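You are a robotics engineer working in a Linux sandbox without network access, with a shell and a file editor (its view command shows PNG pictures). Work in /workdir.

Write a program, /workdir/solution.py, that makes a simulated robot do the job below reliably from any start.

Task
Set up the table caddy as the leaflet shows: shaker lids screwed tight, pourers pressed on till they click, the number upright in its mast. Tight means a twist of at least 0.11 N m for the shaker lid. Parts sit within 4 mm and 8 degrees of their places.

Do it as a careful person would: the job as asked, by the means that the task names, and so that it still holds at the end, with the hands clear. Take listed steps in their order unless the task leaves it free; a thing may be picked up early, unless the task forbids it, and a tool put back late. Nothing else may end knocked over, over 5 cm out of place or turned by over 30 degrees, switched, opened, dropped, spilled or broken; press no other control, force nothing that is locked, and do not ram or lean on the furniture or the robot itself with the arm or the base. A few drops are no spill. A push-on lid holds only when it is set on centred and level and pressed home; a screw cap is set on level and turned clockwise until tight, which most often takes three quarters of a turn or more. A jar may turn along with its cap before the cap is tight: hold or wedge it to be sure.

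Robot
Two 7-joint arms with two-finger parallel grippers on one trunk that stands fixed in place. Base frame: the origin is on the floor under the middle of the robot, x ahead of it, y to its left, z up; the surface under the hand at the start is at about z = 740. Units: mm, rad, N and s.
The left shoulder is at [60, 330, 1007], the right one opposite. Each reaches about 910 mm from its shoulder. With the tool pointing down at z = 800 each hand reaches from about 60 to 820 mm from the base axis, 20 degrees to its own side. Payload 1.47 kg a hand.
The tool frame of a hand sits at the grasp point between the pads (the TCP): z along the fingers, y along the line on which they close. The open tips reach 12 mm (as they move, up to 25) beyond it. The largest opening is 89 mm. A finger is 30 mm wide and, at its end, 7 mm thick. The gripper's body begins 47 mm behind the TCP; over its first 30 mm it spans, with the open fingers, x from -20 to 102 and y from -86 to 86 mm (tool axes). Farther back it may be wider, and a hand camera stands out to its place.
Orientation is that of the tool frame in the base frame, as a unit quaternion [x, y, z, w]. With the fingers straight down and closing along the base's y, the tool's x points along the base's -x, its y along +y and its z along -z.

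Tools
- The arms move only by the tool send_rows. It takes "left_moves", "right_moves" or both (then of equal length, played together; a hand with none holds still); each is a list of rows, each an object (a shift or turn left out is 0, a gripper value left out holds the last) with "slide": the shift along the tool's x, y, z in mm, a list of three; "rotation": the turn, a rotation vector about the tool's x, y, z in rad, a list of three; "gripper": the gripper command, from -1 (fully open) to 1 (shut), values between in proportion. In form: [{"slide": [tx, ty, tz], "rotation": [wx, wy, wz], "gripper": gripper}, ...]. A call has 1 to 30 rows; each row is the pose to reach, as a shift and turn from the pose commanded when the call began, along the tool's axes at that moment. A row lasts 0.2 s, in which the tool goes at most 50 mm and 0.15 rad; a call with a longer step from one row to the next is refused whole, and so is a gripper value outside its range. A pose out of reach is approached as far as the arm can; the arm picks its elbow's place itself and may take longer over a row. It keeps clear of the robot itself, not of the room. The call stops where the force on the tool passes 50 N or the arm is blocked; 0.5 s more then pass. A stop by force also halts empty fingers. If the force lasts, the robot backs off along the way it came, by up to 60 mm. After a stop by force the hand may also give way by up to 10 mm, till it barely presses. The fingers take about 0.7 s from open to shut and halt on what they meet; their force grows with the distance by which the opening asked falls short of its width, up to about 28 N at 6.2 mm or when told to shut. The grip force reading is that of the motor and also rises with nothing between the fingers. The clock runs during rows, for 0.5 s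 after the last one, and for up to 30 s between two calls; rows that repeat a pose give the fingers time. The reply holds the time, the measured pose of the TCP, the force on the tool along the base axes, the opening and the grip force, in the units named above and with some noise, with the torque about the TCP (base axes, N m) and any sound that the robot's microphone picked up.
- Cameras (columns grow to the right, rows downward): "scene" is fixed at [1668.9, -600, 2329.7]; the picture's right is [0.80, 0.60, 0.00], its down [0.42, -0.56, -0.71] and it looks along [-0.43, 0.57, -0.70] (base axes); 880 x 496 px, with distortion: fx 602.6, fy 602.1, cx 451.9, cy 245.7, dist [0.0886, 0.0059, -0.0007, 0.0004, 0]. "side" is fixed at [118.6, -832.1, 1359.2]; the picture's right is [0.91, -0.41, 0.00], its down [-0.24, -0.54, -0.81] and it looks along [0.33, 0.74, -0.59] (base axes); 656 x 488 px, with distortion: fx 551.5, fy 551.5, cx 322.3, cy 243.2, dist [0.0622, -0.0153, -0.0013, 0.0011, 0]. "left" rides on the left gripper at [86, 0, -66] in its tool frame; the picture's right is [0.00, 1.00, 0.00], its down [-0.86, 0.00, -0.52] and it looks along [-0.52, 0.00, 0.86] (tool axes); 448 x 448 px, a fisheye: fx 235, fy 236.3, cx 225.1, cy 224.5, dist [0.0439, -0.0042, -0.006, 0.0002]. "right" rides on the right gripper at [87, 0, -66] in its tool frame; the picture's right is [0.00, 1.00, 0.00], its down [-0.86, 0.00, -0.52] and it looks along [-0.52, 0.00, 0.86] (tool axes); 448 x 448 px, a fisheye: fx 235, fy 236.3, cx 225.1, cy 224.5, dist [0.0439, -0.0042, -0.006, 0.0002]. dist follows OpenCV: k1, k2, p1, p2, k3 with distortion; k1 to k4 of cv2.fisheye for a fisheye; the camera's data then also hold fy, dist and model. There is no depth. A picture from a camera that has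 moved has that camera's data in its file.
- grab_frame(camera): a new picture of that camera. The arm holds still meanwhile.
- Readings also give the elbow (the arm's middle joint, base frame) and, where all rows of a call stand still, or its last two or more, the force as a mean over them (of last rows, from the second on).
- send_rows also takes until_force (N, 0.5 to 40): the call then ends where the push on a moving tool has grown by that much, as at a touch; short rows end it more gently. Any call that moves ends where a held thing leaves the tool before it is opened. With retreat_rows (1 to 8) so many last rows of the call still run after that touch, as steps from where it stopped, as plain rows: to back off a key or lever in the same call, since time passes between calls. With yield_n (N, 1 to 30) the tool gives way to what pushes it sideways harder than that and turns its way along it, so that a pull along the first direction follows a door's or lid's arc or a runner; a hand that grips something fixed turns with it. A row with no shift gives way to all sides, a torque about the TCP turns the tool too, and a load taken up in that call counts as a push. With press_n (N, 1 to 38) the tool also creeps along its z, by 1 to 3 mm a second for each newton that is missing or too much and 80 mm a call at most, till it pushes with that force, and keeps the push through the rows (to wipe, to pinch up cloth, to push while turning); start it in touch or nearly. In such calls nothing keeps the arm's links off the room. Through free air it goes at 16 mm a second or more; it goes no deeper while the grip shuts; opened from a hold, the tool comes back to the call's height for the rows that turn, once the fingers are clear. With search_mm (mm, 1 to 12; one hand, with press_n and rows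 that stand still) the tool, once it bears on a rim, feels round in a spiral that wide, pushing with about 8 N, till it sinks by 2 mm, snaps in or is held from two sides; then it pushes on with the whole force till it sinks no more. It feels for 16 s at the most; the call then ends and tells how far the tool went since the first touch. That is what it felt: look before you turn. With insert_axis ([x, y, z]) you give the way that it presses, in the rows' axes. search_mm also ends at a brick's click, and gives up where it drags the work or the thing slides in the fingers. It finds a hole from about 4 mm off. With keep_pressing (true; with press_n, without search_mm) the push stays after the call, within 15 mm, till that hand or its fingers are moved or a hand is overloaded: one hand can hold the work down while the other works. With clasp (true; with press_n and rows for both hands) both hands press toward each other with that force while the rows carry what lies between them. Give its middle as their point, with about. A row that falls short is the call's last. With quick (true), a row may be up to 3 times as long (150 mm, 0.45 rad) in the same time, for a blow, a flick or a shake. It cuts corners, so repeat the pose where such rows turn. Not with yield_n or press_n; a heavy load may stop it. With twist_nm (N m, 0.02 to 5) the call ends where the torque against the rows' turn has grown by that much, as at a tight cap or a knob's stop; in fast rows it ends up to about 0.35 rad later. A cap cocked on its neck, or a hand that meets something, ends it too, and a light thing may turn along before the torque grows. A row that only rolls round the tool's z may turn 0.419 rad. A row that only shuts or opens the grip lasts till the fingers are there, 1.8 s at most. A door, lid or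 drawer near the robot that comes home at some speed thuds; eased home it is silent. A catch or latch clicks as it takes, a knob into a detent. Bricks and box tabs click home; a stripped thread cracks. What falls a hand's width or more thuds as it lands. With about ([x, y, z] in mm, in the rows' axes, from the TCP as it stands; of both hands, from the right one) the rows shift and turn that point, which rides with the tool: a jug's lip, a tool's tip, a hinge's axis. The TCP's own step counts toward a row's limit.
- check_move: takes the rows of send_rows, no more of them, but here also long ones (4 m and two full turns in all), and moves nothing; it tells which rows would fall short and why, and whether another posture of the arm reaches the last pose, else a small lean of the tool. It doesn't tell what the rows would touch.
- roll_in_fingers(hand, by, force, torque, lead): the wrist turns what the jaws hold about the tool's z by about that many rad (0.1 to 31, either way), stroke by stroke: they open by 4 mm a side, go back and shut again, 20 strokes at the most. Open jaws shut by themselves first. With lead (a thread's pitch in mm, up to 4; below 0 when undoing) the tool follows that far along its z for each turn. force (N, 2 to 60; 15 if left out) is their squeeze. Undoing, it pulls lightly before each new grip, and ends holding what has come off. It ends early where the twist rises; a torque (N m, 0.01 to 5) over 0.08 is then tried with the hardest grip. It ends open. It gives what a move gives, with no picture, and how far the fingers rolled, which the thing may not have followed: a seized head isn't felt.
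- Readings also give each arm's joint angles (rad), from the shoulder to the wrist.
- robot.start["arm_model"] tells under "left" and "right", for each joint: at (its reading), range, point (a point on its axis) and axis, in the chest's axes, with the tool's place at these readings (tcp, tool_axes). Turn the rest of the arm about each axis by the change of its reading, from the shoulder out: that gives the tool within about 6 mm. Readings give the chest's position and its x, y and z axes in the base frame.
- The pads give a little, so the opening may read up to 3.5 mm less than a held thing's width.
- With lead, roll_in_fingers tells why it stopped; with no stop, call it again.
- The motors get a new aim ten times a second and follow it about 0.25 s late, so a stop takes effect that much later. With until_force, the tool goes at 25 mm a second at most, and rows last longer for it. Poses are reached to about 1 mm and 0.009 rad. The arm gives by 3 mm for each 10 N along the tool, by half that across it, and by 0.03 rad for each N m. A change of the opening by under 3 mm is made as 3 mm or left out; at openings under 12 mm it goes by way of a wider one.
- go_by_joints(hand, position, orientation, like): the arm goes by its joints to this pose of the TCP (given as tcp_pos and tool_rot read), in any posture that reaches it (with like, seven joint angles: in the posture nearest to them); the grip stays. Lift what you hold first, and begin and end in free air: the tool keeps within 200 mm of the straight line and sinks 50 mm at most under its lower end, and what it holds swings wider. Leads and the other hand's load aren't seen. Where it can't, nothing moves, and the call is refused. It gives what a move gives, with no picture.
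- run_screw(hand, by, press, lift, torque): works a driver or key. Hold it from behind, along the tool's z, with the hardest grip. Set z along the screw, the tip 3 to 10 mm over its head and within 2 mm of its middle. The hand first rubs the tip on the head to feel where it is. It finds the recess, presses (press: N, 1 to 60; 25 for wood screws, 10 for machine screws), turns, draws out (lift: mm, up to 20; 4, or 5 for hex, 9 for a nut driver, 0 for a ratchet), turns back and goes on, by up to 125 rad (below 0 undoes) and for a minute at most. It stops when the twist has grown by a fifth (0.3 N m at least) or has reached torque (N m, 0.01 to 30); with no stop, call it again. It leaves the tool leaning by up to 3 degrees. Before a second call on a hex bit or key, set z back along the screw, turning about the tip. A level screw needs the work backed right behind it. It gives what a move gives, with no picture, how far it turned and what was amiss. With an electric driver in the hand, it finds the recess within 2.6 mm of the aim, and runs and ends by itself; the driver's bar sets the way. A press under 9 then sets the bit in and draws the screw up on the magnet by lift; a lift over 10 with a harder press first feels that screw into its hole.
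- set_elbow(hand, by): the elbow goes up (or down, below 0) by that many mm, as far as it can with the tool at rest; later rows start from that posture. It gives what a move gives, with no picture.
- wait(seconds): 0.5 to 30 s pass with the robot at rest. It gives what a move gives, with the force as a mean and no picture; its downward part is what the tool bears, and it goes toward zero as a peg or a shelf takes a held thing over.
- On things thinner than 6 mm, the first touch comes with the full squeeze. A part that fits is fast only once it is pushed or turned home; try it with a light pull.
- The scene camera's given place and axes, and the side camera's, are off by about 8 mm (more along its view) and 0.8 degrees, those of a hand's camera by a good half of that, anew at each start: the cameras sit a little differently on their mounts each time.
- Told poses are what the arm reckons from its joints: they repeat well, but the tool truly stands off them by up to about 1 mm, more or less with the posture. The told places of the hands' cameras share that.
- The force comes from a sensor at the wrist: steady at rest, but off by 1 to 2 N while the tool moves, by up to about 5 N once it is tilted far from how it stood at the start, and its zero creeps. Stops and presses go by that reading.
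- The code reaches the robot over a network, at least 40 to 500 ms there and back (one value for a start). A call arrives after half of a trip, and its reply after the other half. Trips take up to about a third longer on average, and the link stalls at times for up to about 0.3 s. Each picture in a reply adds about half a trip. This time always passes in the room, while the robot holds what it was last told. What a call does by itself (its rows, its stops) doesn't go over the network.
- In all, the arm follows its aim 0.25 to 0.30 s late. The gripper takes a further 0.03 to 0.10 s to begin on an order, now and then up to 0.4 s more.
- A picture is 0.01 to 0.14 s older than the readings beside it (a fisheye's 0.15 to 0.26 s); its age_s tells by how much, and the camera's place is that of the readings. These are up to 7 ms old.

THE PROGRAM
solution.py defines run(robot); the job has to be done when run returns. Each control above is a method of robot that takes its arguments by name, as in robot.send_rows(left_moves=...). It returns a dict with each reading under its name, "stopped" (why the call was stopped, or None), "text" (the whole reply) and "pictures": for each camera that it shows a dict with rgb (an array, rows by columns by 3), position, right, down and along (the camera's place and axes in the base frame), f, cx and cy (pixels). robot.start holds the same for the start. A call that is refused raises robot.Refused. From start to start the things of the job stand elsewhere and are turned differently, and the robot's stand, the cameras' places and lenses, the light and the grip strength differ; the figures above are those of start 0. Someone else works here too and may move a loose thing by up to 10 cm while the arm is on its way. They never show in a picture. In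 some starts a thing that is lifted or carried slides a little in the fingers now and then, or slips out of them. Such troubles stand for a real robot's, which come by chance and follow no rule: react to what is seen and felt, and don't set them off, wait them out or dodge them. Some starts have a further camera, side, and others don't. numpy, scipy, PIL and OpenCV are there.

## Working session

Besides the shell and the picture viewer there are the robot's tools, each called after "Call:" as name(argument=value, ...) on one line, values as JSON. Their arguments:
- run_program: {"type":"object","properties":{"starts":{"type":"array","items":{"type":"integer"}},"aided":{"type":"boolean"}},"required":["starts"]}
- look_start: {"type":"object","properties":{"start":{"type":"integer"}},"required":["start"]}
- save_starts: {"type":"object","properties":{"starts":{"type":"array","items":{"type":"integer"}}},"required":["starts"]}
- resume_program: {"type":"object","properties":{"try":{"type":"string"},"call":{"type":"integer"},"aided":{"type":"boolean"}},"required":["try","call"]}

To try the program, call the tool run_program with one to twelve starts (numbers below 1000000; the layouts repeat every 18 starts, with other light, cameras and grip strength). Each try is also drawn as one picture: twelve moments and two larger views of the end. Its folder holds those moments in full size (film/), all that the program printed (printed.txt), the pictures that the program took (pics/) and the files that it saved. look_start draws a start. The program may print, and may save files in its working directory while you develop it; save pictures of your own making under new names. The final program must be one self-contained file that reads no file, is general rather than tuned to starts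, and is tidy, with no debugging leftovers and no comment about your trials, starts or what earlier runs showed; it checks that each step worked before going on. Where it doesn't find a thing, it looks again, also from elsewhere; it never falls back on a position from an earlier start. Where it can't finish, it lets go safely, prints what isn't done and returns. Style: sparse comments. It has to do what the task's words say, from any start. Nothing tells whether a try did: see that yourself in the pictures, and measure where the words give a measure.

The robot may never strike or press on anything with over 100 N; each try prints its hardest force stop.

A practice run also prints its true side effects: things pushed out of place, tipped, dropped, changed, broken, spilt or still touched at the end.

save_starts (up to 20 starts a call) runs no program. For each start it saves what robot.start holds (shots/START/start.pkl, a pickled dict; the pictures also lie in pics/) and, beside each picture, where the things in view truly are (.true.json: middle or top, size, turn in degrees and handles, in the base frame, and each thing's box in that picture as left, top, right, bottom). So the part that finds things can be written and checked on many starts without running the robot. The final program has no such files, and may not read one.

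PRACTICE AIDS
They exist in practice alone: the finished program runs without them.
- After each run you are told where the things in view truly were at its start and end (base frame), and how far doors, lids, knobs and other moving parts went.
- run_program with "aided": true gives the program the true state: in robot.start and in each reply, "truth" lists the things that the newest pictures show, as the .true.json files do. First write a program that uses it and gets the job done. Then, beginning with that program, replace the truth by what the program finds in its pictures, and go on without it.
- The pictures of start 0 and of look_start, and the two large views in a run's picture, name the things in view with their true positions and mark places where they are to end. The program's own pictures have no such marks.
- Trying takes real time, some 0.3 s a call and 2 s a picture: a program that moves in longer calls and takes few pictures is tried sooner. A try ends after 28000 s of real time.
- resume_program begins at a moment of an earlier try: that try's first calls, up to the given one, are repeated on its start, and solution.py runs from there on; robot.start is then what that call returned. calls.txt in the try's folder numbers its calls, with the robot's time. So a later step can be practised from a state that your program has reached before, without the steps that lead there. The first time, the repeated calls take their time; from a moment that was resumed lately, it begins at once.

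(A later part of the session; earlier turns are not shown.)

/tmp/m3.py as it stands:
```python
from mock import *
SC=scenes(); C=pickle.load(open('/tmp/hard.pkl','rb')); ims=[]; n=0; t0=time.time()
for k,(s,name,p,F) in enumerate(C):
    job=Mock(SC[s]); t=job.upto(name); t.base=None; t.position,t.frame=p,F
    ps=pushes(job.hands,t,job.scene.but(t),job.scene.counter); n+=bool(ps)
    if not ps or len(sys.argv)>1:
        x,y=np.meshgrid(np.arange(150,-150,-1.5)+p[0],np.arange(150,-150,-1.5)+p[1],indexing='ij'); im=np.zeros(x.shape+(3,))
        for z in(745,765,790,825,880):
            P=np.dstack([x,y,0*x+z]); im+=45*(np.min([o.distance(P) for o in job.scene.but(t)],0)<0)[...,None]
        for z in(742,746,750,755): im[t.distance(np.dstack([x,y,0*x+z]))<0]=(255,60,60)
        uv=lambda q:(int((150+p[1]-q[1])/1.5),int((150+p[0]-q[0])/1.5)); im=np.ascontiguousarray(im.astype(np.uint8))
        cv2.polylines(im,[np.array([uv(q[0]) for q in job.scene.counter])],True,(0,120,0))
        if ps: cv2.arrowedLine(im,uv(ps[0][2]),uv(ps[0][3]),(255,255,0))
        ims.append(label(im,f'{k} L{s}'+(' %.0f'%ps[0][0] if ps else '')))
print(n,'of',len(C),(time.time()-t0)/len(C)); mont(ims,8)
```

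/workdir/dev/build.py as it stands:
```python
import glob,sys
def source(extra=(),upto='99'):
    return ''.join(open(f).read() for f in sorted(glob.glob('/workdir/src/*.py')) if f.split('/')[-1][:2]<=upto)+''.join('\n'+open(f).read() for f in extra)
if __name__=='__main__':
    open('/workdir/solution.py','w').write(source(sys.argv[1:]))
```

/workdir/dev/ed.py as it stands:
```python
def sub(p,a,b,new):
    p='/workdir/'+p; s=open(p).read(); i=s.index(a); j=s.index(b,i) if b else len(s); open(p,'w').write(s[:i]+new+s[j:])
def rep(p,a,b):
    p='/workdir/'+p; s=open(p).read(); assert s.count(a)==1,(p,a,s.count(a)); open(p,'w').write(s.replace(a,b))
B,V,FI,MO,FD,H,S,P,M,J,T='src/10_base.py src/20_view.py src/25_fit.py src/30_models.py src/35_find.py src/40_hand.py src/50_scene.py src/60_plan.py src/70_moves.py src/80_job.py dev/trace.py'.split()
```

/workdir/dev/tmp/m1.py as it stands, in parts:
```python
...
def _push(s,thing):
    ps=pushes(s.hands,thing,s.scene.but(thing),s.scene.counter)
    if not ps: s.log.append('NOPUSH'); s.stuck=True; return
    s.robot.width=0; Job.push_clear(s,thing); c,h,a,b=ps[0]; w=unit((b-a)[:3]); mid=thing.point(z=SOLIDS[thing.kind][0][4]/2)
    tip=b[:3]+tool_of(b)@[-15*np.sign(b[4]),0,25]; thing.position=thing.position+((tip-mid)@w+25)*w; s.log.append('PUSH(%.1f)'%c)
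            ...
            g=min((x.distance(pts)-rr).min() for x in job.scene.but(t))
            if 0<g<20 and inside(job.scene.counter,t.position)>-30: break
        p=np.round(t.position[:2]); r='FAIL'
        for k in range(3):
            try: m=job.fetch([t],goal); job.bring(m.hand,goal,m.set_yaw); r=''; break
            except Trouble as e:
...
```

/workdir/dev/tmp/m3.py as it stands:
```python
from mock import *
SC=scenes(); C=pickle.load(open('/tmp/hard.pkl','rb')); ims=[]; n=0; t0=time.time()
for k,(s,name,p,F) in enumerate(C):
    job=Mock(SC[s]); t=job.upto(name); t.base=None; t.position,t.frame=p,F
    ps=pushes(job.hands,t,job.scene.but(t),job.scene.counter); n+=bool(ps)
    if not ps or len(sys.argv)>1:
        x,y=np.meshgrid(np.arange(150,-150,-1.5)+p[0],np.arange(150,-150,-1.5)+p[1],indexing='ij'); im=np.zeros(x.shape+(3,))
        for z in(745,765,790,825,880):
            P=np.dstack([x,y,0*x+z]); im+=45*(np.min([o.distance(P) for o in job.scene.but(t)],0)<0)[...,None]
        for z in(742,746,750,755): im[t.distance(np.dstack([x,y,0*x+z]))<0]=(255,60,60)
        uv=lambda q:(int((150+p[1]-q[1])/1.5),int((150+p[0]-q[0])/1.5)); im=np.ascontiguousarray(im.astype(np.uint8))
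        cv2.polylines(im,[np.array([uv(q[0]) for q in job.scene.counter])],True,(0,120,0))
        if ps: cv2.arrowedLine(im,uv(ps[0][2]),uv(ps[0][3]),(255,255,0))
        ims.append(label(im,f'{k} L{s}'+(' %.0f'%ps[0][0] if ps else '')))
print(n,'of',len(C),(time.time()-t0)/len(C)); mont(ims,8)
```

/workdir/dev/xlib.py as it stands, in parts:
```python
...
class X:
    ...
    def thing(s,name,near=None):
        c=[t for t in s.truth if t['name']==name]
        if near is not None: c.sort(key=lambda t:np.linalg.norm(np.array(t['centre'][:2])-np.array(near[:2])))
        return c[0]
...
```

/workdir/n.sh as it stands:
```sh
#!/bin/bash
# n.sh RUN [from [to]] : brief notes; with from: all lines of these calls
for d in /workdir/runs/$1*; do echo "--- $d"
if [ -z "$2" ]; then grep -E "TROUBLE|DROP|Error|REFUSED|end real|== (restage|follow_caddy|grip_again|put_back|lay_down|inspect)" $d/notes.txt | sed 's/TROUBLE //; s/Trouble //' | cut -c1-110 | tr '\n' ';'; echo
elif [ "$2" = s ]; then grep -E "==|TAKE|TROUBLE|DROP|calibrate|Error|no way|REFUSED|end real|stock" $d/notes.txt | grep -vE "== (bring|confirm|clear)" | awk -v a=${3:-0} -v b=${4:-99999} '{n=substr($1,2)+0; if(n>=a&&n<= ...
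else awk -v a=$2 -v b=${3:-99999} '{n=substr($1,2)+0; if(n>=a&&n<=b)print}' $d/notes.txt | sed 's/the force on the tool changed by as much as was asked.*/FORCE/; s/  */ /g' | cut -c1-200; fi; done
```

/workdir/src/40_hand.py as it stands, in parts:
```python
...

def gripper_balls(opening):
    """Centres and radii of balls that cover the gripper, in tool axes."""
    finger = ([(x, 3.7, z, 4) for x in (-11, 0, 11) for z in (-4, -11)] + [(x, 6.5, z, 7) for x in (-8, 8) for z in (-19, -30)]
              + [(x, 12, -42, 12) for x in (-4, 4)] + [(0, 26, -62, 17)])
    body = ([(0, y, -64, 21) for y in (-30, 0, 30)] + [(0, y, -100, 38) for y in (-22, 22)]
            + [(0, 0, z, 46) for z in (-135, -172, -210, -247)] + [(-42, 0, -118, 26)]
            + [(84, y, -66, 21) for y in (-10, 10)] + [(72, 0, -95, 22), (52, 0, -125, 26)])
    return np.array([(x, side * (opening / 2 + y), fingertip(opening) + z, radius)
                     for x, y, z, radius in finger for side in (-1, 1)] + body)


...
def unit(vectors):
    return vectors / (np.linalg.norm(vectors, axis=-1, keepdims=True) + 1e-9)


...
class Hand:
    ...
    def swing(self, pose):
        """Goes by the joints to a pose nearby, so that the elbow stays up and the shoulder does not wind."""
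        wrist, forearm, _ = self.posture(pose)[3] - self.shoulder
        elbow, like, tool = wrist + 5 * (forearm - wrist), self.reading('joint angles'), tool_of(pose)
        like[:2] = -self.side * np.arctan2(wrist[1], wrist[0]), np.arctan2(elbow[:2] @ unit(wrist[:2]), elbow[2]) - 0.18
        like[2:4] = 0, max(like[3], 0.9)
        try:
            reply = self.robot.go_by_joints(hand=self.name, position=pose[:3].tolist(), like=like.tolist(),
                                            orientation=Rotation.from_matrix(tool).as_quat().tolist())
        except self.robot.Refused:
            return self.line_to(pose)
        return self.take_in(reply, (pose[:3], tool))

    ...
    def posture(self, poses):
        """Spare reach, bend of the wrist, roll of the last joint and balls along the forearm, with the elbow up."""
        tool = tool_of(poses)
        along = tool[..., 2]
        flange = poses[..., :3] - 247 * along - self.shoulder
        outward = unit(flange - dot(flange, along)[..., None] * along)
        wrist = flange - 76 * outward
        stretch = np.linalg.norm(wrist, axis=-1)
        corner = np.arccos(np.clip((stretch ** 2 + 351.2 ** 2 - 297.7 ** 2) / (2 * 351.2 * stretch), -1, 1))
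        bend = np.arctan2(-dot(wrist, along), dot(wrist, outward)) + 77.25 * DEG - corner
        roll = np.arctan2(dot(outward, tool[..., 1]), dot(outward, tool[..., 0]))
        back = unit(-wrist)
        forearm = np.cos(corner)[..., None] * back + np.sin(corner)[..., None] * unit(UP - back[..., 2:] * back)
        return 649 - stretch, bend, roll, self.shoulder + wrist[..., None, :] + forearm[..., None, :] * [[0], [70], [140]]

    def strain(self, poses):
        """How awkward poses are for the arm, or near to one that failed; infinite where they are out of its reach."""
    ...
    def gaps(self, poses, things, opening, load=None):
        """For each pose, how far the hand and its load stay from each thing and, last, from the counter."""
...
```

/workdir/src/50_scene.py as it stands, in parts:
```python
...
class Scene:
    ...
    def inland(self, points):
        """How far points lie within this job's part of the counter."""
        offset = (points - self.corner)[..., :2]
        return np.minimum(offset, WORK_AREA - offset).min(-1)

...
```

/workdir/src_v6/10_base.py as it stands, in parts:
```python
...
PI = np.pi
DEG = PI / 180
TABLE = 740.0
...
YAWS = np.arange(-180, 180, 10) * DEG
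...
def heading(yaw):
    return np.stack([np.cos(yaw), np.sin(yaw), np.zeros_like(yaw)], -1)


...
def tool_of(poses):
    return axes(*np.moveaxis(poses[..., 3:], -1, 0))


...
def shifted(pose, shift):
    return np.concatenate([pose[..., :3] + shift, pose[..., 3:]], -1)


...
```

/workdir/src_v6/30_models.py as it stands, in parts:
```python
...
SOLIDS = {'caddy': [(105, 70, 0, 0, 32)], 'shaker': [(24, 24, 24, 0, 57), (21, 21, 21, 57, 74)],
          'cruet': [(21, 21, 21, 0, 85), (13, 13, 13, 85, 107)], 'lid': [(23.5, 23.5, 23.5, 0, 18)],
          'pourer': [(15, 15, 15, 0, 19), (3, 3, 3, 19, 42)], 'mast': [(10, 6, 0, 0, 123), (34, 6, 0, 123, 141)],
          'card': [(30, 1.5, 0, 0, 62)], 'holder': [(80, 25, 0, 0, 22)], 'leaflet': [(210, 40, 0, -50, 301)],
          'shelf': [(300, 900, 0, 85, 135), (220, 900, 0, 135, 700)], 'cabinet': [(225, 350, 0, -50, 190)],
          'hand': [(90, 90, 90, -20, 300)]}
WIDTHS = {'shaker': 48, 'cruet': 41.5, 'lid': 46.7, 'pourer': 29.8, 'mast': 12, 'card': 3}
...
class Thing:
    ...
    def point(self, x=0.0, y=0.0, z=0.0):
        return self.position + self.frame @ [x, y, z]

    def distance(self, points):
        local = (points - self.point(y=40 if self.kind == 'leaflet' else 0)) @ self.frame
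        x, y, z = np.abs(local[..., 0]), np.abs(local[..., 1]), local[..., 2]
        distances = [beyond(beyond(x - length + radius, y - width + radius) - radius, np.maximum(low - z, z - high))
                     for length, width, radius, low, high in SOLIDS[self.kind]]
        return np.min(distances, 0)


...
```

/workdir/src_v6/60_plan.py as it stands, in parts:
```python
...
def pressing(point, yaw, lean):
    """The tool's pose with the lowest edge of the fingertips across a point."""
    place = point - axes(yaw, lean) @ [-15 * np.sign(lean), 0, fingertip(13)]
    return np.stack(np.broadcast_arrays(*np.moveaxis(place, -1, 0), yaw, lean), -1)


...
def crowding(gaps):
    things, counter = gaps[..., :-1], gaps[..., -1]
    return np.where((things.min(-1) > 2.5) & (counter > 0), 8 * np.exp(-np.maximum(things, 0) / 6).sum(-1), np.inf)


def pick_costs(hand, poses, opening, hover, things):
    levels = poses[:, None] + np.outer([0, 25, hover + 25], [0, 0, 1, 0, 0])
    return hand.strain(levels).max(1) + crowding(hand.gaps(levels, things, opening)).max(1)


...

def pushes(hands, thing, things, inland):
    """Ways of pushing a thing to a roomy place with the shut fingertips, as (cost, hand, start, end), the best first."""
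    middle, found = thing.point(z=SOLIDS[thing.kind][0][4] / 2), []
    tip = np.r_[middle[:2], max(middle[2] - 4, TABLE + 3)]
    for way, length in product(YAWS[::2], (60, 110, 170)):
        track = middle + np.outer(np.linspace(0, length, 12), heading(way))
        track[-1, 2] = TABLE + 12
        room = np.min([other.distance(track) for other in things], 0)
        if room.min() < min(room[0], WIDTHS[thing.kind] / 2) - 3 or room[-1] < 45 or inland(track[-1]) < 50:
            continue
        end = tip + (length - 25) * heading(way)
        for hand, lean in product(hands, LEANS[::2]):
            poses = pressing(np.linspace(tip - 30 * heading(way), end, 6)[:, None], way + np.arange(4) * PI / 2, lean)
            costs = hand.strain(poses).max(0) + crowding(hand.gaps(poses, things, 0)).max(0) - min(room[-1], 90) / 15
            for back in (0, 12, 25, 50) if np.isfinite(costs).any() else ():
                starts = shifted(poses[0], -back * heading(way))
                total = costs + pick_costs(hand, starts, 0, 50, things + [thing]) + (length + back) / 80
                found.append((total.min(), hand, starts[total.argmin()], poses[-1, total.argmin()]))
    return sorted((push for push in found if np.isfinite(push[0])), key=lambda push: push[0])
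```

Call:
resume_program(try="038_start119", call=585)

```text
start 119: the program ran to its end; ended at 1119 s after 96 calls; force stops 0; side effects: none; picture: runs/039_start119/film.png
truly, at the start (base frame, mm): table caddy middle [691.0, -72.0, 756.0], turned 91.0 degrees; cheese shaker middle [683.0, 161.0, 777.0], turned -29.0 degrees; chili shaker middle [598.0, 321.0, 777.0], turned -148.0 degrees; herb shaker middle [732.0, 285.0, 777.0], turned 131.0 degrees; oil cruet middle [513.0, 173.0, 793.0], turned 89.0 degrees; vinegar cruet middle [520.0, 30.0, 793.0], turned -72.0 degrees; number mast middle [704.0, -237.0, 815.0], turned -98.0 degrees; table number card middle [692.0, -321.0, 776.0], turned -98.0 degrees; shaker lid middle [743.0, -418.0, 749.0], turned 73.0 degrees; shaker lid middle [849.0, -204.0, 749.0], turned 140.0 degrees; shaker lid middle [572.0, -270.0, 749.0], turned 29.0 degrees; pourer middle [537.0, -151.0, 755.0], turned 42.0 degrees; pourer middle [547.0, -85.0, 755.0], turned 143.0 degrees; number holder middle [697.0, -282.0, 751.0], turned -98.0 degrees
truly, at the end (base frame, mm): table caddy middle [694.0, -70.0, 756.0], turned 89.0 degrees; cheese shaker middle [727.0, -137.0, 785.0], turned 54.0 degrees; chili shaker middle [730.0, -71.0, 785.0], turned -178.0 degrees; herb shaker middle [728.0, -3.0, 785.0], turned -13.0 degrees; oil cruet middle [513.0, 173.0, 793.0], turned 89.0 degrees; vinegar cruet middle [520.0, 30.0, 793.0], turned -72.0 degrees; number mast middle [704.0, -237.0, 815.0], turned -98.0 degrees; table number card middle [692.0, -321.0, 776.0], turned -98.0 degrees; shaker lid middle [728.0, -3.0, 819.0], turned 74.0 degrees; shaker lid middle [727.0, -137.0, 819.0], turned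 87.0 degrees; shaker lid middle [730.0, -71.0, 819.0], turned 161.0 degrees; pourer middle [537.0, -151.0, 755.0], turned 42.0 degrees; pourer middle [547.0, -85.0, 755.0], turned 143.0 degrees
```

```bash
cd /workdir && ./n.sh 039 0 60 | sed 's/F \[.*w [0-9.]*//' | cut -c1-140; grep -c REFUSED runs/039*/notes.txt; grep TROUBLE runs/039*/notes.txt
```

```text
--- /workdir/runs/039_start119
[0 0s] == clear
[1 982s] > r 6 [728.4 -6.6 837.6] 83.0 23.4 : joint 4 at 
[2 983s] > r 5 [730.2 -6.5 842.5] 83.0 23.3 : joint 4 at it
[3 985s] > r 0 {'off': 0.5} [728.5 -7. 897.9] 82.9 23.4  j 0.3 1.0 0.0 0.9 0.4 1.1 -1.2 
[4 987s] > r 0 {'off': 0.4} [641.2 -99.4 899.6] 55.3 18.5  j 0.8 0.5 -0.5 1.8 0.6 0.8 -1.0 
[5 989s] > r 0 {'off': 0.6} [ 554.2 -191.7 944.3] 27.4 13.8  j 0.7 0.0 -0.5 2.2 0.1 0.7 -0.3 
[6 990s] > r 0 {'off': 0.5} [ 466.7 -284.1 987.8] -0.2 8.9  j -0.2 -0.3 0.3 2.4 0.1 1.0 0.0 
[7 992s] > r 0 {'off': 0.8} [ 379.6 -376.8 1032.7] -27.8 3.9  j -0.2 -0.6 0.1 2.4 0.0 1.3 0.3 
[8 993s] > r 0 {'off': 0.5} [ 310. -450.5 1049.9] -50.2 0.1  j -0.5 -0.7 0.0 2.4 0.0 1.4 0.4 
[8 993s] == (620, -100, 950, -100, 24)
[9 994s] > r 0 {'off': 0.7} [ 377.9 -330.4 1036.7] -17.4 5.0  j 0.2 -0.6 -0.1 2.4 -0.1 1.3 0.4 
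[10 996s] > r 0 {'off': 1.0} [ 445.2 -210.3 1015.4] 15.2 10.2  j 0.5 -0.4 -0.2 2.3 -0.1 1.0 0.1 
[11 997s] > r 0 {'off': 0.4} [512.2 -91.1 993.5] 47.7 15.5  j 0.7 -0.1 -0.3 2.1 0.1 0.8 -0.4 
[12 999s] > r 0 {'off': 0.5} [566.5 4.4 975.8] 74.0 19.8  j 0.1 0.3 0.4 1.8 0.2 0.9 -0.9 
[13 1000s] > r 0 {'off': 0.6} [620. 100.6 958.5] 100.1 24.1  j 0.3 0.8 0.4 1.1 0.1 1.2 -1.2 
[14 1002s] > r 4 {'until_force': 12} [620.2 100.3 949.9] 100.0 24.1  j 0.3 0.8 0.4 1.1 0.1 1.1 -1.2 
[15 1003s] > r 3 [620.3 100.3 945.2] 99.9 24.1  j 0.3 0.8 0.4 1.1 0.1 1.1 -1.2 
[15 1003s] == (580, -80, 950, 78, -8)
[16 1005s] > r 0 {'off': 1.2} [611.3 96.9 946.7] 64.2 17.7  j 0.9 0.7 -0.5 1.3 0.5 1.0 -0.8 
[17 1006s] > r 0 {'off': 0.6} [603.9 92.7 947.7] 28.9 11.1  j 1.1 0.7 -0.6 1.2 0.4 1.1 -0.1 
[18 1008s] > r 0 {'off': 0.4} [596.5 88.1 948.7] -6.9 4.9  j 1.0 0.9 -0.7 1.0 0.5 1.4 0.6 
[19 1009s] > r 0 {'off': 0.7} [587.5 84.1 949.8] -42.5 -1.8  j 0.9 0.9 -0.6 0.9 0.5 1.5 1.2 
[20 1011s] > r 0 {'off': 0.4} [579.9 80.3 949.8] -78.2 -8.1  j 1.0 0.7 -0.6 1.2 0.5 1.3 1.8 
[21 1012s] > r 3 [580. 80. 944.8] -78.0 -8.0  j 1.0 0.7 -0.6 1.2 0.5 1.3 1.8 
[21 1012s] == (400, -150, 930, -120, 48)
[22 1013s] > r 0 {'off': 0.3} [547.6 92.4 943.3] -42.4 1.9  j 1.0 0.7 -0.4 1.2 0.2 1.3 1.4 
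[23 1014s] > r 0 {'off': 0.8} [515.1 104.5 940.3] -7.1 12.2  j 0.9 0.5 -0.1 1.5 -0.1 1.0 1.0 
[24 1016s] > r 0 {'off': 0.7} [483.2 117.9 938.3] 28.3 22.3  j 0.5 0.3 0.3 1.9 -0.4 0.6 0.6 
[25 1018s] > r 0 {'off': 0.6} [451.5 129.6 934.9] 63.6 32.0  j 0.1 0.3 0.8 2.1 -0.1 0.3 -0.2 
[26 1020s] > r 0 {'off': 0.1} [425.7 139.9 933.1] 91.8 39.9  j -0.2 0.4 1.1 2.1 0.4 0.4 -1.2 
[27 1021s] > r 0 {'off': 0.5} [400.3 150.3 930.9] 120.1 48.1  j 0.1 0.4 0.6 1.9 0.8 0.9 -1.9 
[28 1022s] > r 3 {'until_force': 12} [400.4 150. 930. ] 120.0 48.1  j 0.1 0.4 0.7 1.9 0.8 0.9 -1.9 
[29 1024s] > r 3 [400.3 150.2 924.9] 120.0 48.1  j 0.1 0.4 0.6 1.9 0.8 0.9 -1.9 
[29 1024s] == (300, 100, 900, 40, 0)
[30 1025s] > r 0 {'off': 0.5} [378.6 96.3 921.5] 85.2 37.7  j 1.1 0.0 -0.2 2.3 1.0 0.4 -1.5 
[31 1028s] > r 0 {'off': 0.7} [357.2 41.1 915.8] 50.6 27.2  j -0.1 -0.3 1.0 2.5 0.6 0.3 -0.4 
[32 1030s] > r 0 {'off': 0.6} [334.8 -13.6 910.8] 15.6 16.9  j 0.1 -0.4 0.9 2.5 0.2 0.6 0.5 
[33 1031s] > r 0 {'off': 0.2} [317.5 -56.6 906.7] -11.9 8.3  j 0.4 -0.3 0.5 2.5 0.0 0.8 1.0 
[34 1032s] > r 0 {'off': 0.9} [ 299.4 -100.4 902.7] -40.2 0.0  j 0.5 -0.4 0.3 2.6 0.1 0.9 1.4 
[35 1033s] > r 3 {'until_force': 12} [300. -99.6 899.8] -40.1 -0.0  j 0.5 -0.4 0.3 2.6 0.1 0.9 1.4 
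[36 1034s] > r 3 [300.1 -99.4 894.8] -40.1 -0.0  j 0.5 -0.4 0.3 2.6 0.1 0.9 1.4 
[36 1034s] == (330, 300, 900, 100, 48)
[37 1036s] > r 0 {'off': 0.3} [ 310.9 -172.1 897.4] -61.8 17.5  j 0.3 -0.5 0.4 2.7 -0.1 1.0 1.8 
[38 1037s] > r 0 {'off': 0.6} [ 321.6 -245.3 899. ] -83.4 34.8  j 0.3 -0.4 0.4 2.6 -0.4 1.2 2.3 
[39 1038s] > r 0 {'off': 0.3} [ 330.2 -300.2 899.8] -100.0 47.7  j 0.5 -0.1 0.1 2.5 -0.6 1.4 2.6 
[40 1040s] > r 3 [ 330.2 -300.2 894.5] -100.0 47.9  j 0.5 -0.1 0.1 2.5 -0.6 1.4 2.6 
[40 1040s] == (700, 200, 950, 0, 24)
[41 1041s] > r 3 [ 330.1 -300.2 902.1] -100.1 47.8  j 0.5 -0.1 0.1 2.5 -0.6 1.4 2.6 
[42 1042s] > r 0 {'off': 0.5} [ 462.5 -264. 922. ] -64.2 39.0  j 0.7 -0.1 -0.2 2.4 -0.8 1.1 2.1 
[43 1044s] > r 0 {'off': 0.2} [ 594.2 -228.7 942.2] -28.9 31.0  j -0.2 0.1 0.5 2.2 -0.7 0.6 1.3 
[44 1046s] > r 0 {'off': 0.9} [ 700.8 -199.7 950.4] 0.1 23.9  j -0.3 0.4 0.6 1.7 -0.6 0.7 0.6 
[45 1047s] > r 3 [ 700.9 -199.9 945.2] 0.0 24.0  j -0.3 0.5 0.6 1.7 -0.6 0.7 0.6 
[45 1047s] == (520, 0, 1060, 0, 10)
[46 1048s] > r 3 [ 700.6 -199.9 966.6] 0.0 24.0  j -0.3 0.4 0.7 1.7 -0.5 0.7 0.6 
[47 1049s] > r 0 {'off': 0.6} [ 634.9 -127.7 1007.5] 0.0 19.1  j 0.1 0.2 0.3 1.7 -0.2 0.9 0.5 
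[48 1051s] > r 0 {'off': 0.7} [ 569.1 -54.8 1050.1] -0.3 14.1  j 0.7 0.2 -0.2 1.7 -0.1 1.1 0.6 
[49 1052s] > r 0 {'off': 0.5} [ 519.5 -0.1 1060.1] 0.0 10.2  j 0.8 0.2 -0.1 1.6 -0.1 1.2 0.7 
[50 1053s] > r 3 [ 519.5 -0. 1054.7] 0.0 10.1  j 0.8 0.2 -0.1 1.6 -0.1 1.2 0.7 
[51 1055s] > r 0 {'off': 1.2} [ 461.5 -123.8 1053.8] -13.6 7.4  j 0.5 -0.2 -0.0 2.0 -0.1 1.2 0.8 
[52 1056s] > r 0 {'off': 0.5} [ 403.4 -249.8 1052.9] -27.9 4.3  j 0.4 -0.5 -0.1 2.3 -0.1 1.3 0.8 
[53 1057s] > r 0 {'off': 0.7} [ 356.8 -349.4 1051.8] -38.9 2.3  j 0.0 -0.7 -0.1 2.4 -0.1 1.4 0.7 
[54 1058s] > r 0 {'off': 0.8} [ 310.4 -449.3 1050.7] -49.9 0.2  j -0.4 -0.7 -0.1 2.4 -0.0 1.4 0.5 
[54 1058s] == (620, -100, 950, -100, 24)
[55 1060s] > l 0 {'off': 0.5} [ 377.9 330.3 1035.6] 17.2 5.1  j 0.3 -0.6 -0.2 2.4 -0.2 1.3 0.5 
[56 1061s] > l 0 {'off': 0.4} [ 445.1 210.6 1014.8] -14.9 10.4  j 0.5 -0.4 -0.2 2.3 -0.1 1.0 0.1 
[57 1063s] > l 0 {'off': 0.2} [512.4 91.2 992.9] -47.8 15.5  j 0.7 -0.1 -0.2 2.1 0.1 0.8 -0.4 
[58 1064s] > l 0 {'off': 0.6} [566.7 -4. 975.9] -74.0 19.6  j 0.1 0.3 0.4 1.8 0.1 0.9 -0.8 
[59 1066s] > l 0 {'off': 0.9} [ 620.6 -100.4 958.1] -100.1 24.0  j 0.3 0.8 0.4 1.1 0.1 1.2 -1.2 
[60 1067s] > l 4 {'until_force': 12} [ 620.3 -100. 949.7] -99.9 24.0  j 0.3 0.8 0.4 1.1 0.1 1.1 -1.2 
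0
```

```bash
cd /workdir/dev && cat > /tmp/e.py <<'EOF'
from ed import *
sub(H,"        wrist, forearm, _ = self.posture(pose)[3] - self.shoulder","        try:\n            reply = self.robot.go_by",'''        _, bend, roll, forearm = self.posture(pose)
        wrist, tool = forearm[0] - self.shoulder, tool_of(pose)
        elbow = wrist + FOREARM * unit(forearm[1] - forearm[0])
        like = np.array([-self.side * np.arctan2(wrist[1], wrist[0]), np.arctan2(elbow[:2] @ unit(wrist[:2]), elbow[2]) - 0.18, 0,
                         np.arccos(0.999 * unit(elbow) @ unit(wrist - elbow)) + 0.45, 0, bend, self.side * roll])
''')
rep(H,"(stretch ** 2 + 351.2 ** 2 - 297.7 ** 2) / (2 * 351.2 * stretch)","(stretch ** 2 + FOREARM ** 2 - UPPER_ARM ** 2) / (2 * FOREARM * stretch)")
rep(H,"return 649 - stretch,","return UPPER_ARM + FOREARM - stretch,")
rep(H,"def gripper_balls(opening):","UPPER_ARM, FOREARM = 297.7, 351.2\n\n\ndef gripper_balls(opening):")
EOF
PYTHONPATH=.:$PYTHONPATH python3 /tmp/e.py
sed -i "s#/tmp/hard.pkl#tmp/hard.pkl#; s/job.scene.counter); n+=/job.scene.inland); n+=/; /polylines/d" tmp/m3.py; sed -i "s/s.scene.counter)/s.scene.inland)/; s/inside(job.scene.counter,t.position)>-30/job.scene.inland(t.position)>20/; s/m.set_yaw); r=''/m.set_yaw,0); r=''/" tmp/m1.py
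PYTHONPATH=.:$PYTHONPATH python3 tmp/m3.py
```

```text
27 of 51 0.35642295257717954
```

View /workdir/v/a.png

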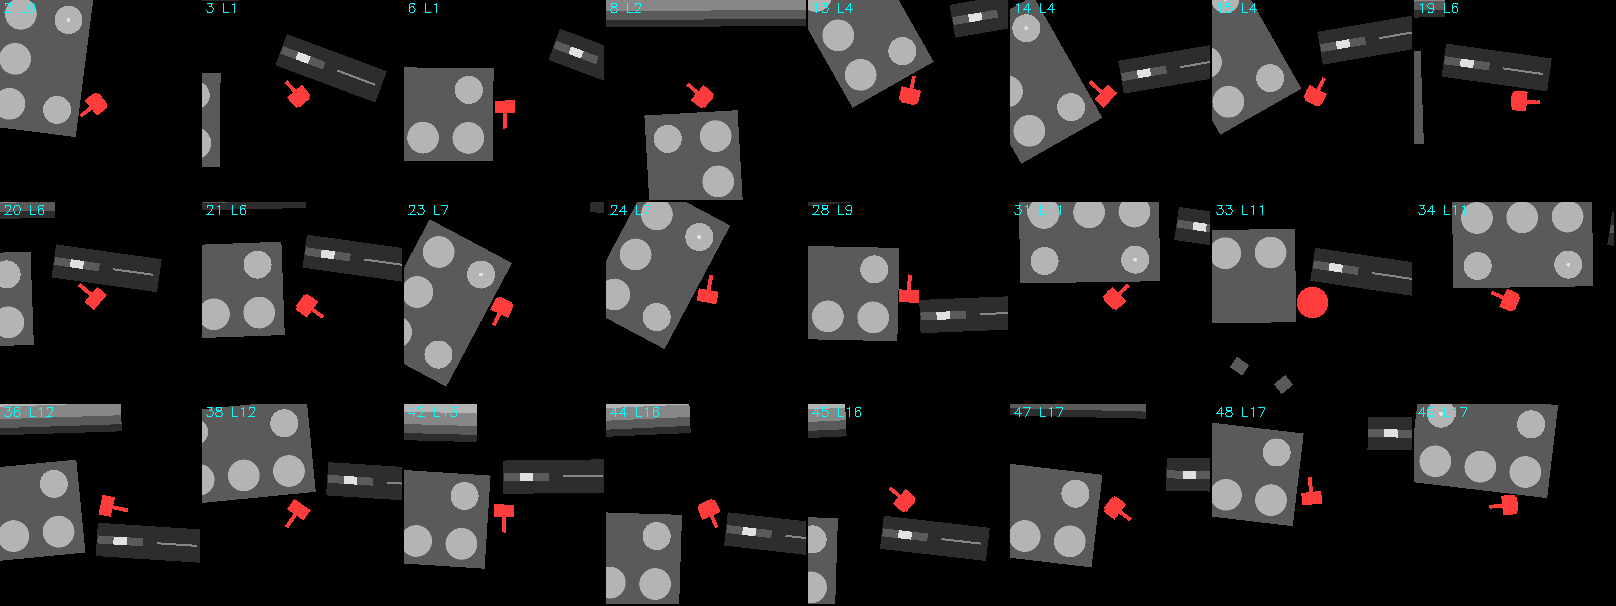

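```bash
cd /workdir/dev && cat > /tmp/e.py <<'EOF'
from ed import *
sub(P,"def pushes(",None,'''def pushes(hands, thing, things, inland):
    """Ways of pushing a thing to a roomy place with the shut fingertips, as (cost, hand, start, end), the best first."""
    middle, found = thing.point(z=SOLIDS[thing.kind][0][4] / 2), []
    tip = np.r_[middle[:2], max(middle[2] - 4, TABLE + 3)]
    things = [other for other in things if other.distance(middle) < 450]
    for way, length in product(YAWS, (60, 110, 170)):
        ahead = heading(way)
        track = middle + np.outer(np.linspace(0, length, 12), ahead)
        track[-1, 2] = TABLE + 12
        room = np.min([other.distance(track) for other in things], 0)
        if room.min() < min(room[0], WIDTHS[thing.kind] / 2) - 3 or room[-1] < 35 or inland(track[-1]) < 40:
            continue
        for hand, lean, aside in product(hands, np.array([0, 24, 45, -24]) * DEG, (-5, 5)):
            course = tip + aside * heading(way + PI / 2) + np.outer(np.linspace(-30, length - 25, 5), ahead)
            poses = pressing(course[:, None], way + YAWS[::3], lean)
            poses = poses[:, np.isfinite(hand.strain(poses).max(0))]
            costs = hand.strain(poses).max(0) + crowding(hand.gaps(poses, things, 0)).max(0) - min(room[-1], 90) / 15
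            for back in (0, 12, 25, 50) if np.isfinite(costs).any() else ():
                starts = shifted(poses[0], -back * ahead)
                total = costs + pick_costs(hand, starts, 0, 50, things + [thing]) + (length + back) / 80
                found.append((total.min(), hand, starts[total.argmin()], poses[-1, total.argmin()]))
    return sorted((push for push in found if np.isfinite(push[0])), key=lambda push: push[0])
''')
EOF
PYTHONPATH=.:$PYTHONPATH python3 /tmp/e.py; PYTHONPATH=.:$PYTHONPATH python3 tmp/m3.py; timeout 300 python3 mock.py 2 11; cd ..;  python3 dev/build.py dev/trace.py
```

```text
45 of 51 1.766439339693855
11 | shaker l90:0(0.8) l90:48(1.3) r0:16(4.1)  7s | lid r180:8(3.3) r180:48(1.9) r90:48(1.3) r0:24(7.6)  11s | cruet l90:48(1.0) r0:8(0.8)  2s | pourer r116:16(3.0) r90:48(1.3)  2s | mast  FAIL no grasp takes the m 16s | card r90:8(4.1) r90:62(1.6) r0:0(0.9)  17s 
```

Call:
run_program(starts=[137,138,139,140,143,144,145])

```text
start 137: the program ran to its end; ended at 1229 s after 706 calls; force stops 0; side effects: none; picture: runs/040_start137/film.png
truly, at the start (base frame, mm): table caddy middle [691.0, -72.0, 756.0], turned 91.0 degrees; cheese shaker middle [683.0, 161.0, 777.0], turned -29.0 degrees; chili shaker middle [598.0, 321.0, 777.0], turned -148.0 degrees; herb shaker middle [732.0, 285.0, 777.0], turned 131.0 degrees; oil cruet middle [513.0, 173.0, 793.0], turned 89.0 degrees; vinegar cruet middle [520.0, 30.0, 793.0], turned -72.0 degrees; number mast middle [704.0, -237.0, 815.0], turned -98.0 degrees; table number card middle [692.0, -321.0, 776.0], turned -98.0 degrees; shaker lid middle [743.0, -418.0, 749.0], turned 73.0 degrees; shaker lid middle [849.0, -204.0, 749.0], turned 140.0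 degrees; shaker lid middle [572.0, -270.0, 749.0], turned 29.0 degrees; pourer middle [537.0, -151.0, 755.0], turned 42.0 degrees; pourer middle [547.0, -85.0, 755.0], turned 143.0 degrees; number holder middle [697.0, -282.0, 751.0], turned -98.0 degrees
truly, at the end (base frame, mm): table caddy middle [691.0, -72.0, 756.0], turned 91.0 degrees; cheese shaker middle [727.0, -140.0, 785.0], turned -109.0 degrees; chili shaker middle [726.0, -72.0, 785.0], turned -128.0 degrees; herb shaker middle [725.0, -4.0, 785.0], turned 121.0 degrees; oil cruet middle [513.0, 173.0, 793.0], turned 89.0 degrees; vinegar cruet middle [520.0, 30.0, 793.0], turned -72.0 degrees; number mast middle [704.0, -237.0, 815.0], turned -98.0 degrees; table number card middle [692.0, -321.0, 776.0], turned -98.0 degrees; shaker lid middle [825.0, -460.0, 749.0], turned 61.0 degrees; shaker lid middle [857.0, -249.0, 749.0], turned 136.0 degrees; shaker lid middle [578.0, -320.0, 749.0], turned 41.0 degrees; pourer middle [537.0, -151.0, 755.0], turned 42.0 degrees; pourer middle [547.0, -85.0, 755.0], turned 143.0 degrees; portion collar middle [590.0, 480.0, 746.0], turned -90.0 degrees; portion collar middle [590.0, 545.0, 746.0], turned -90.0 degrees
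Trouble: no grasp takes the lid to its place
Trouble: no grasp takes the lid to its place
Trouble: no grasp takes the lid to its place
Trouble: no grasp takes the lid to its place
Trouble: no grasp takes the lid to its place
Trouble: no grasp takes the lid to its place
Trouble: not found: lid
Trouble: no grasp takes the lid to its place
Not done: lid tight on the cheese; lid tight on the chili; lid tight on the herbs; oil cruet in its well; vinegar cruet in its well; pourer clicked onto the oil; pourer clicked onto the vinegar; mast in its socket; number card in the mast; final check

start 138: the program ran to its end; ended at 1044 s after 633 calls; force stops 0; side effects: none; picture: runs/040_start138/film.png
truly, at the start (base frame, mm): table caddy middle [581.0, -135.0, 756.0], turned -84.0 degrees; cheese shaker middle [505.0, 233.0, 777.0], turned 123.0 degrees; chili shaker middle [607.0, 62.0, 777.0], turned 62.0 degrees; herb shaker middle [418.0, -51.0, 777.0], turned 113.0 degrees; oil cruet middle [526.0, 82.0, 793.0], turned 47.0 degrees; vinegar cruet middle [433.0, 54.0, 793.0], turned -69.0 degrees; number mast middle [539.0, -298.0, 815.0], turned -94.0 degrees; table number card middle [534.0, -383.0, 776.0], turned -94.0 degrees; shaker lid middle [420.0, -286.0, 749.0], turned 84.0 degrees; shaker lid middle [481.0, -526.0, 749.0], turned 39.0 degrees; shaker lid middle [378.0, -364.0, 749.0], turned -144.0 degrees; pourer middle [638.0, -512.0, 755.0], turned 126.0 degrees; pourer middle [405.0, -187.0, 755.0], turned 39.0 degrees; number holder middle [536.0, -343.0, 751.0], turned -94.0 degrees
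truly, at the end (base frame, mm): table caddy middle [582.0, -134.0, 756.0], turned -85.0 degrees; cheese shaker middle [541.0, -70.0, 785.0], turned 85.0 degrees; chili shaker middle [549.0, -137.0, 785.0], turned 28.0 degrees; herb shaker middle [555.0, -206.0, 785.0], turned 40.0 degrees; oil cruet middle [614.0, -63.0, 801.0], turned 46.0 degrees; vinegar cruet middle [627.0, -198.0, 801.0], turned -68.0 degrees; number mast middle [620.0, -130.0, 818.0], turned -85.0 degrees; table number card middle [619.0, -130.0, 907.0], turned -85.0 degrees; shaker lid middle [555.0, -206.0, 819.0], turned -80.0 degrees; shaker lid middle [541.0, -70.0, 819.0], turned -180.0 degrees; shaker lid middle [549.0, -137.0, 819.0], turned 93.0 degrees; pourer middle [627.0, -198.0, 863.0], turned -62.0 degrees; pourer middle [614.0, -63.0, 863.0], turned 80.0 degrees; portion collar middle [440.0, 445.0, 746.0], turned -90.0 degrees; portion collar middle [440.0, 380.0, 746.0], turned -90.0 degrees; guide bush middle [450.0, 520.0, 747.0], turned -90.0 degrees

start 139: the program ran to its end; ended at 1185 s after 723 calls; force stops 0; side effects: none; picture: runs/040_start139/film.png
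truly, at the start (base frame, mm): table caddy middle [669.0, 116.0, 756.0], turned 92.0 degrees; cheese shaker middle [487.0, 231.0, 777.0], turned 74.0 degrees; chili shaker middle [595.0, 327.0, 777.0], turned -149.0 degrees; herb shaker middle [509.0, 52.0, 777.0], turned -123.0 degrees; oil cruet middle [803.0, 291.0, 793.0], turned -161.0 degrees; vinegar cruet middle [727.0, 329.0, 793.0], turned -54.0 degrees; number mast middle [625.0, -135.0, 815.0], turned -57.0 degrees; table number card middle [672.0, -206.0, 776.0], turned -57.0 degrees; shaker lid middle [825.0, -296.0, 749.0], turned -157.0 degrees; shaker lid middle [520.0, -185.0, 749.0], turned 0.0 degrees; shaker lid middle [571.0, -335.0, 749.0], turned 105.0 degrees; pourer middle [522.0, -53.0, 755.0], turned -34.0 degrees; pourer middle [769.0, -394.0, 755.0], turned 86.0 degrees; number holder middle [650.0, -173.0, 751.0], turned -57.0 degrees
truly, at the end (base frame, mm): table caddy middle [668.0, 117.0, 756.0], turned 92.0 degrees; cheese shaker middle [707.0, 51.0, 785.0], turned 103.0 degrees; chili shaker middle [703.0, 117.0, 785.0], turned -166.0 degrees; herb shaker middle [701.0, 187.0, 785.0], turned -145.0 degrees; oil cruet middle [633.0, 47.0, 801.0], turned -131.0 degrees; vinegar cruet middle [629.0, 183.0, 801.0], turned -54.0 degrees; number mast middle [631.0, 116.0, 818.0], turned -88.0 degrees; table number card middle [631.0, 117.0, 907.0], turned 92.0 degrees; shaker lid middle [703.0, 117.0, 819.0], turned -39.0 degrees; shaker lid middle [707.0, 51.0, 819.0], turned 131.0 degrees; shaker lid middle [701.0, 187.0, 819.0], turned -96.0 degrees; pourer middle [629.0, 183.0, 863.0], turned 82.0 degrees; pourer middle [633.0, 47.0, 863.0], turned 142.0 degrees; portion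 collar middle [540.0, 480.0, 746.0], turned -90.0 degrees; portion collar middle [540.0, 545.0, 746.0], turned -90.0 degrees; guide bush middle [550.0, 620.0, 747.0], turned -90.0 degrees

start 140: the program ran to its end; ended at 1322 s after 732 calls; force stops 0; side effects: none; picture: runs/040_start140/film.png
truly, at the start (base frame, mm): table caddy middle [660.0, -37.0, 756.0], turned -81.0 degrees; cheese shaker middle [648.0, 138.0, 777.0], turned 61.0 degrees; chili shaker middle [504.0, 98.0, 777.0], turned -36.0 degrees; herb shaker middle [696.0, 262.0, 777.0], turned -124.0 degrees; oil cruet middle [589.0, 268.0, 793.0], turned -13.0 degrees; vinegar cruet middle [725.0, 161.0, 793.0], turned -11.0 degrees; number mast middle [667.0, -216.0, 815.0], turned -99.0 degrees; table number card middle [654.0, -300.0, 776.0], turned -99.0 degrees; shaker lid middle [515.0, 12.0, 749.0], turned 80.0 degrees; shaker lid middle [567.0, -222.0, 749.0], turned -95.0 degrees; shaker lid middle [497.0, -184.0, 749.0], turned -5.0 degrees; pourer middle [497.0, -111.0, 755.0], turned 86.0 degrees; pourer middle [640.0, -411.0, 755.0], turned 26.0 degrees; number holder middle [660.0, -260.0, 751.0], turned -99.0 degrees
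truly, at the end (base frame, mm): table caddy middle [657.0, -39.0, 756.0], turned -83.0 degrees; cheese shaker middle [614.0, 25.0, 785.0], turned 39.0 degrees; chili shaker middle [623.0, -43.0, 785.0], turned -74.0 degrees; herb shaker middle [633.0, -110.0, 785.0], turned -27.0 degrees; oil cruet middle [686.0, 34.0, 801.0], turned -54.0 degrees; vinegar cruet middle [704.0, -101.0, 801.0], turned -61.0 degrees; number mast middle [695.0, -33.0, 818.0], turned -83.0 degrees; table number card middle [695.0, -34.0, 907.0], turned -83.0 degrees; shaker lid middle [614.0, 25.0, 819.0], turned -109.0 degrees; shaker lid middle [623.0, -43.0, 819.0], turned 62.0 degrees; shaker lid middle [633.0, -110.0, 819.0], turned -48.0 degrees; pourer middle [686.0, 34.0, 863.0], turned 149.0 degrees; pourer middle [704.0, -101.0, 863.0], turned -71.0 degrees; portion collar middle [540.0, 480.0, 746.0], turned -90.0 degrees; portion collar middle [540.0, 545.0, 746.0], turned -90.0 degrees; guide bush middle [550.0, 620.0, 747.0], turned -90.0 degrees
Trouble: the lid is not where it was

start 143: the program ran to its end; ended at 1039 s after 636 calls; force stops 0; side effects: none; picture: runs/040_start143/film.png
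truly, at the start (base frame, mm): table caddy middle [651.0, -31.0, 756.0], turned -97.0 degrees; cheese shaker middle [547.0, 135.0, 777.0], turned -6.0 degrees; chili shaker middle [497.0, 210.0, 777.0], turned 177.0 degrees; herb shaker middle [467.0, 104.0, 777.0], turned -14.0 degrees; oil cruet middle [633.0, 167.0, 793.0], turned 150.0 degrees; vinegar cruet middle [727.0, 251.0, 793.0], turned 134.0 degrees; number mast middle [709.0, -274.0, 815.0], turned -90.0 degrees; table number card middle [708.0, -359.0, 776.0], turned -90.0 degrees; shaker lid middle [552.0, -273.0, 749.0], turned 34.0 degrees; shaker lid middle [598.0, -188.0, 749.0], turned -107.0 degrees; shaker lid middle [439.0, 28.0, 749.0], turned -64.0 degrees; pourer middle [625.0, -433.0, 755.0], turned 94.0 degrees; pourer middle [516.0, -58.0, 755.0], turned 149.0 degrees; number holder middle [709.0, -319.0, 751.0], turned -90.0 degrees; portion collar middle [540.0, 430.0, 746.0], turned -90.0 degrees; pump knob middle [640.0, 385.0, 751.0], turned -90.0 degrees
truly, at the end (base frame, mm): table caddy middle [646.0, -32.0, 756.0], turned -99.0 degrees; cheese shaker middle [623.0, 41.0, 785.0], turned -21.0 degrees; chili shaker middle [612.0, -25.0, 785.0], turned 63.0 degrees; herb shaker middle [600.0, -93.0, 785.0], turned -42.0 degrees; oil cruet middle [694.0, 30.0, 801.0], turned 150.0 degrees; vinegar cruet middle [674.0, -105.0, 801.0], turned 144.0 degrees; number mast middle [683.0, -38.0, 818.0], turned -99.0 degrees; table number card middle [683.0, -38.0, 907.0], turned -99.0 degrees; shaker lid middle [612.0, -25.0, 819.0], turned 132.0 degrees; shaker lid middle [600.0, -93.0, 819.0], turned -124.0 degrees; shaker lid middle [623.0, 41.0, 819.0], turned 101.0 degrees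; pourer middle [694.0, 30.0, 863.0], turned 149.0 degrees; pourer middle [674.0, -105.0, 863.0], turned -100.0 degrees; portion collar middle [540.0, 430.0, 746.0], turned -90.0 degrees; portion collar middle [540.0, 495.0, 746.0], turned -90.0 degrees; guide bush middle [550.0, 570.0, 747.0], turned -90.0 degrees

start 144: the program ran to its end; ended at 1584 s after 839 calls; force stops 0; side effects: none; picture: runs/040_start144/film.png
truly, at the start (base frame, mm): table caddy middle [349.0, -108.0, 756.0], turned 173.0 degrees; cheese shaker middle [357.0, 268.0, 777.0], turned 34.0 degrees; chili shaker middle [524.0, 119.0, 777.0], turned 66.0 degrees; herb shaker middle [332.0, 129.0, 777.0], turned -65.0 degrees; oil cruet middle [370.0, 25.0, 793.0], turned 67.0 degrees; vinegar cruet middle [510.0, -9.0, 793.0], turned -47.0 degrees; number mast middle [503.0, -245.0, 815.0], turned -96.0 degrees; table number card middle [494.0, -330.0, 776.0], turned -96.0 degrees; shaker lid middle [322.0, -335.0, 749.0], turned -35.0 degrees; shaker lid middle [577.0, -235.0, 749.0], turned 84.0 degrees; shaker lid middle [410.0, -291.0, 749.0], turned -101.0 degrees; pourer middle [300.0, -265.0, 755.0], turned 7.0 degrees; pourer middle [383.0, -478.0, 755.0], turned 168.0 degrees; caddy leaflet middle [692.0, 30.0, 873.0], turned -88.0 degrees; number holder middle [499.0, -290.0, 751.0], turned -96.0 degrees
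truly, at the end (base frame, mm): table caddy middle [349.0, -112.0, 756.0], turned 173.0 degrees; cheese shaker middle [420.0, -85.0, 785.0], turned 23.0 degrees; chili shaker middle [353.0, -78.0, 785.0], turned 25.0 degrees; herb shaker middle [285.0, -67.0, 785.0], turned -66.0 degrees; oil cruet middle [412.0, -158.0, 801.0], turned 67.0 degrees; vinegar cruet middle [277.0, -140.0, 801.0], turned -44.0 degrees; number mast middle [344.0, -149.0, 818.0], turned 173.0 degrees; table number card middle [345.0, -149.0, 907.0], turned -7.0 degrees; shaker lid middle [420.0, -85.0, 819.0], turned 175.0 degrees; shaker lid middle [285.0, -67.0, 819.0], turned -41.0 degrees; shaker lid middle [353.0, -78.0, 819.0], turned 119.0 degrees; pourer middle [412.0, -158.0, 863.0], turned -149.0 degrees; pourer middle [277.0, -140.0, 863.0], turned -52.0 degrees; portion collar middle [340.0, 480.0, 746.0], turned -90.0 degrees; portion collar middle [340.0, 545.0, 746.0], turned -90.0 degrees; pump knob middle [440.0, 435.0, 751.0], turned -90.0 degrees
Trouble: the lid slipped out of the hand
Trouble: the lid is not where it was

start 145: the program ran to its end; ended at 1233 s after 666 calls; force stops 0; side effects: none; picture: runs/040_start145/film.png
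truly, at the start (base frame, mm): table caddy middle [629.0, -37.0, 756.0], turned -91.0 degrees; cheese shaker middle [749.0, -54.0, 777.0], turned 104.0 degrees; chili shaker middle [596.0, 263.0, 777.0], turned 101.0 degrees; herb shaker middle [720.0, 145.0, 777.0], turned 130.0 degrees; oil cruet middle [488.0, -92.0, 793.0], turned 13.0 degrees; vinegar cruet middle [559.0, 170.0, 793.0], turned -119.0 degrees; number mast middle [722.0, -267.0, 815.0], turned -110.0 degrees; table number card middle [693.0, -346.0, 776.0], turned -110.0 degrees; shaker lid middle [441.0, 86.0, 749.0], turned -144.0 degrees; shaker lid middle [574.0, -315.0, 749.0], turned 63.0 degrees; shaker lid middle [483.0, -210.0, 749.0], turned -44.0 degrees; pourer middle [466.0, -442.0, 755.0], turned -171.0 degrees; pourer middle [572.0, -199.0, 755.0], turned -145.0 degrees; number holder middle [707.0, -309.0, 751.0], turned -110.0 degrees
truly, at the end (base frame, mm): table caddy middle [627.0, -37.0, 756.0], turned -92.0 degrees; cheese shaker middle [593.0, 33.0, 785.0], turned -57.0 degrees; chili shaker middle [593.0, -36.0, 785.0], turned 77.0 degrees; herb shaker middle [591.0, -103.0, 785.0], turned 100.0 degrees; oil cruet middle [666.0, 31.0, 801.0], turned 12.0 degrees; vinegar cruet middle [663.0, -106.0, 801.0], turned -149.0 degrees; number mast middle [664.0, -38.0, 818.0], turned -92.0 degrees; table number card middle [666.0, -38.0, 907.0], turned -92.0 degrees; shaker lid middle [593.0, 33.0, 819.0], turned -92.0 degrees; shaker lid middle [593.0, -36.0, 819.0], turned -121.0 degrees; shaker lid middle [591.0, -103.0, 819.0], turned -81.0 degrees; pourer middle [663.0, -106.0, 863.0], turned -82.0 degrees; pourer middle [666.0, 31.0, 863.0], turned 141.0 degrees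; portion collar middle [540.0, 480.0, 746.0], turned -90.0 degrees; portion collar middle [540.0, 545.0, 746.0], turned -90.0 degrees; guide bush middle [550.0, 620.0, 747.0], turned -90.0 degrees
```

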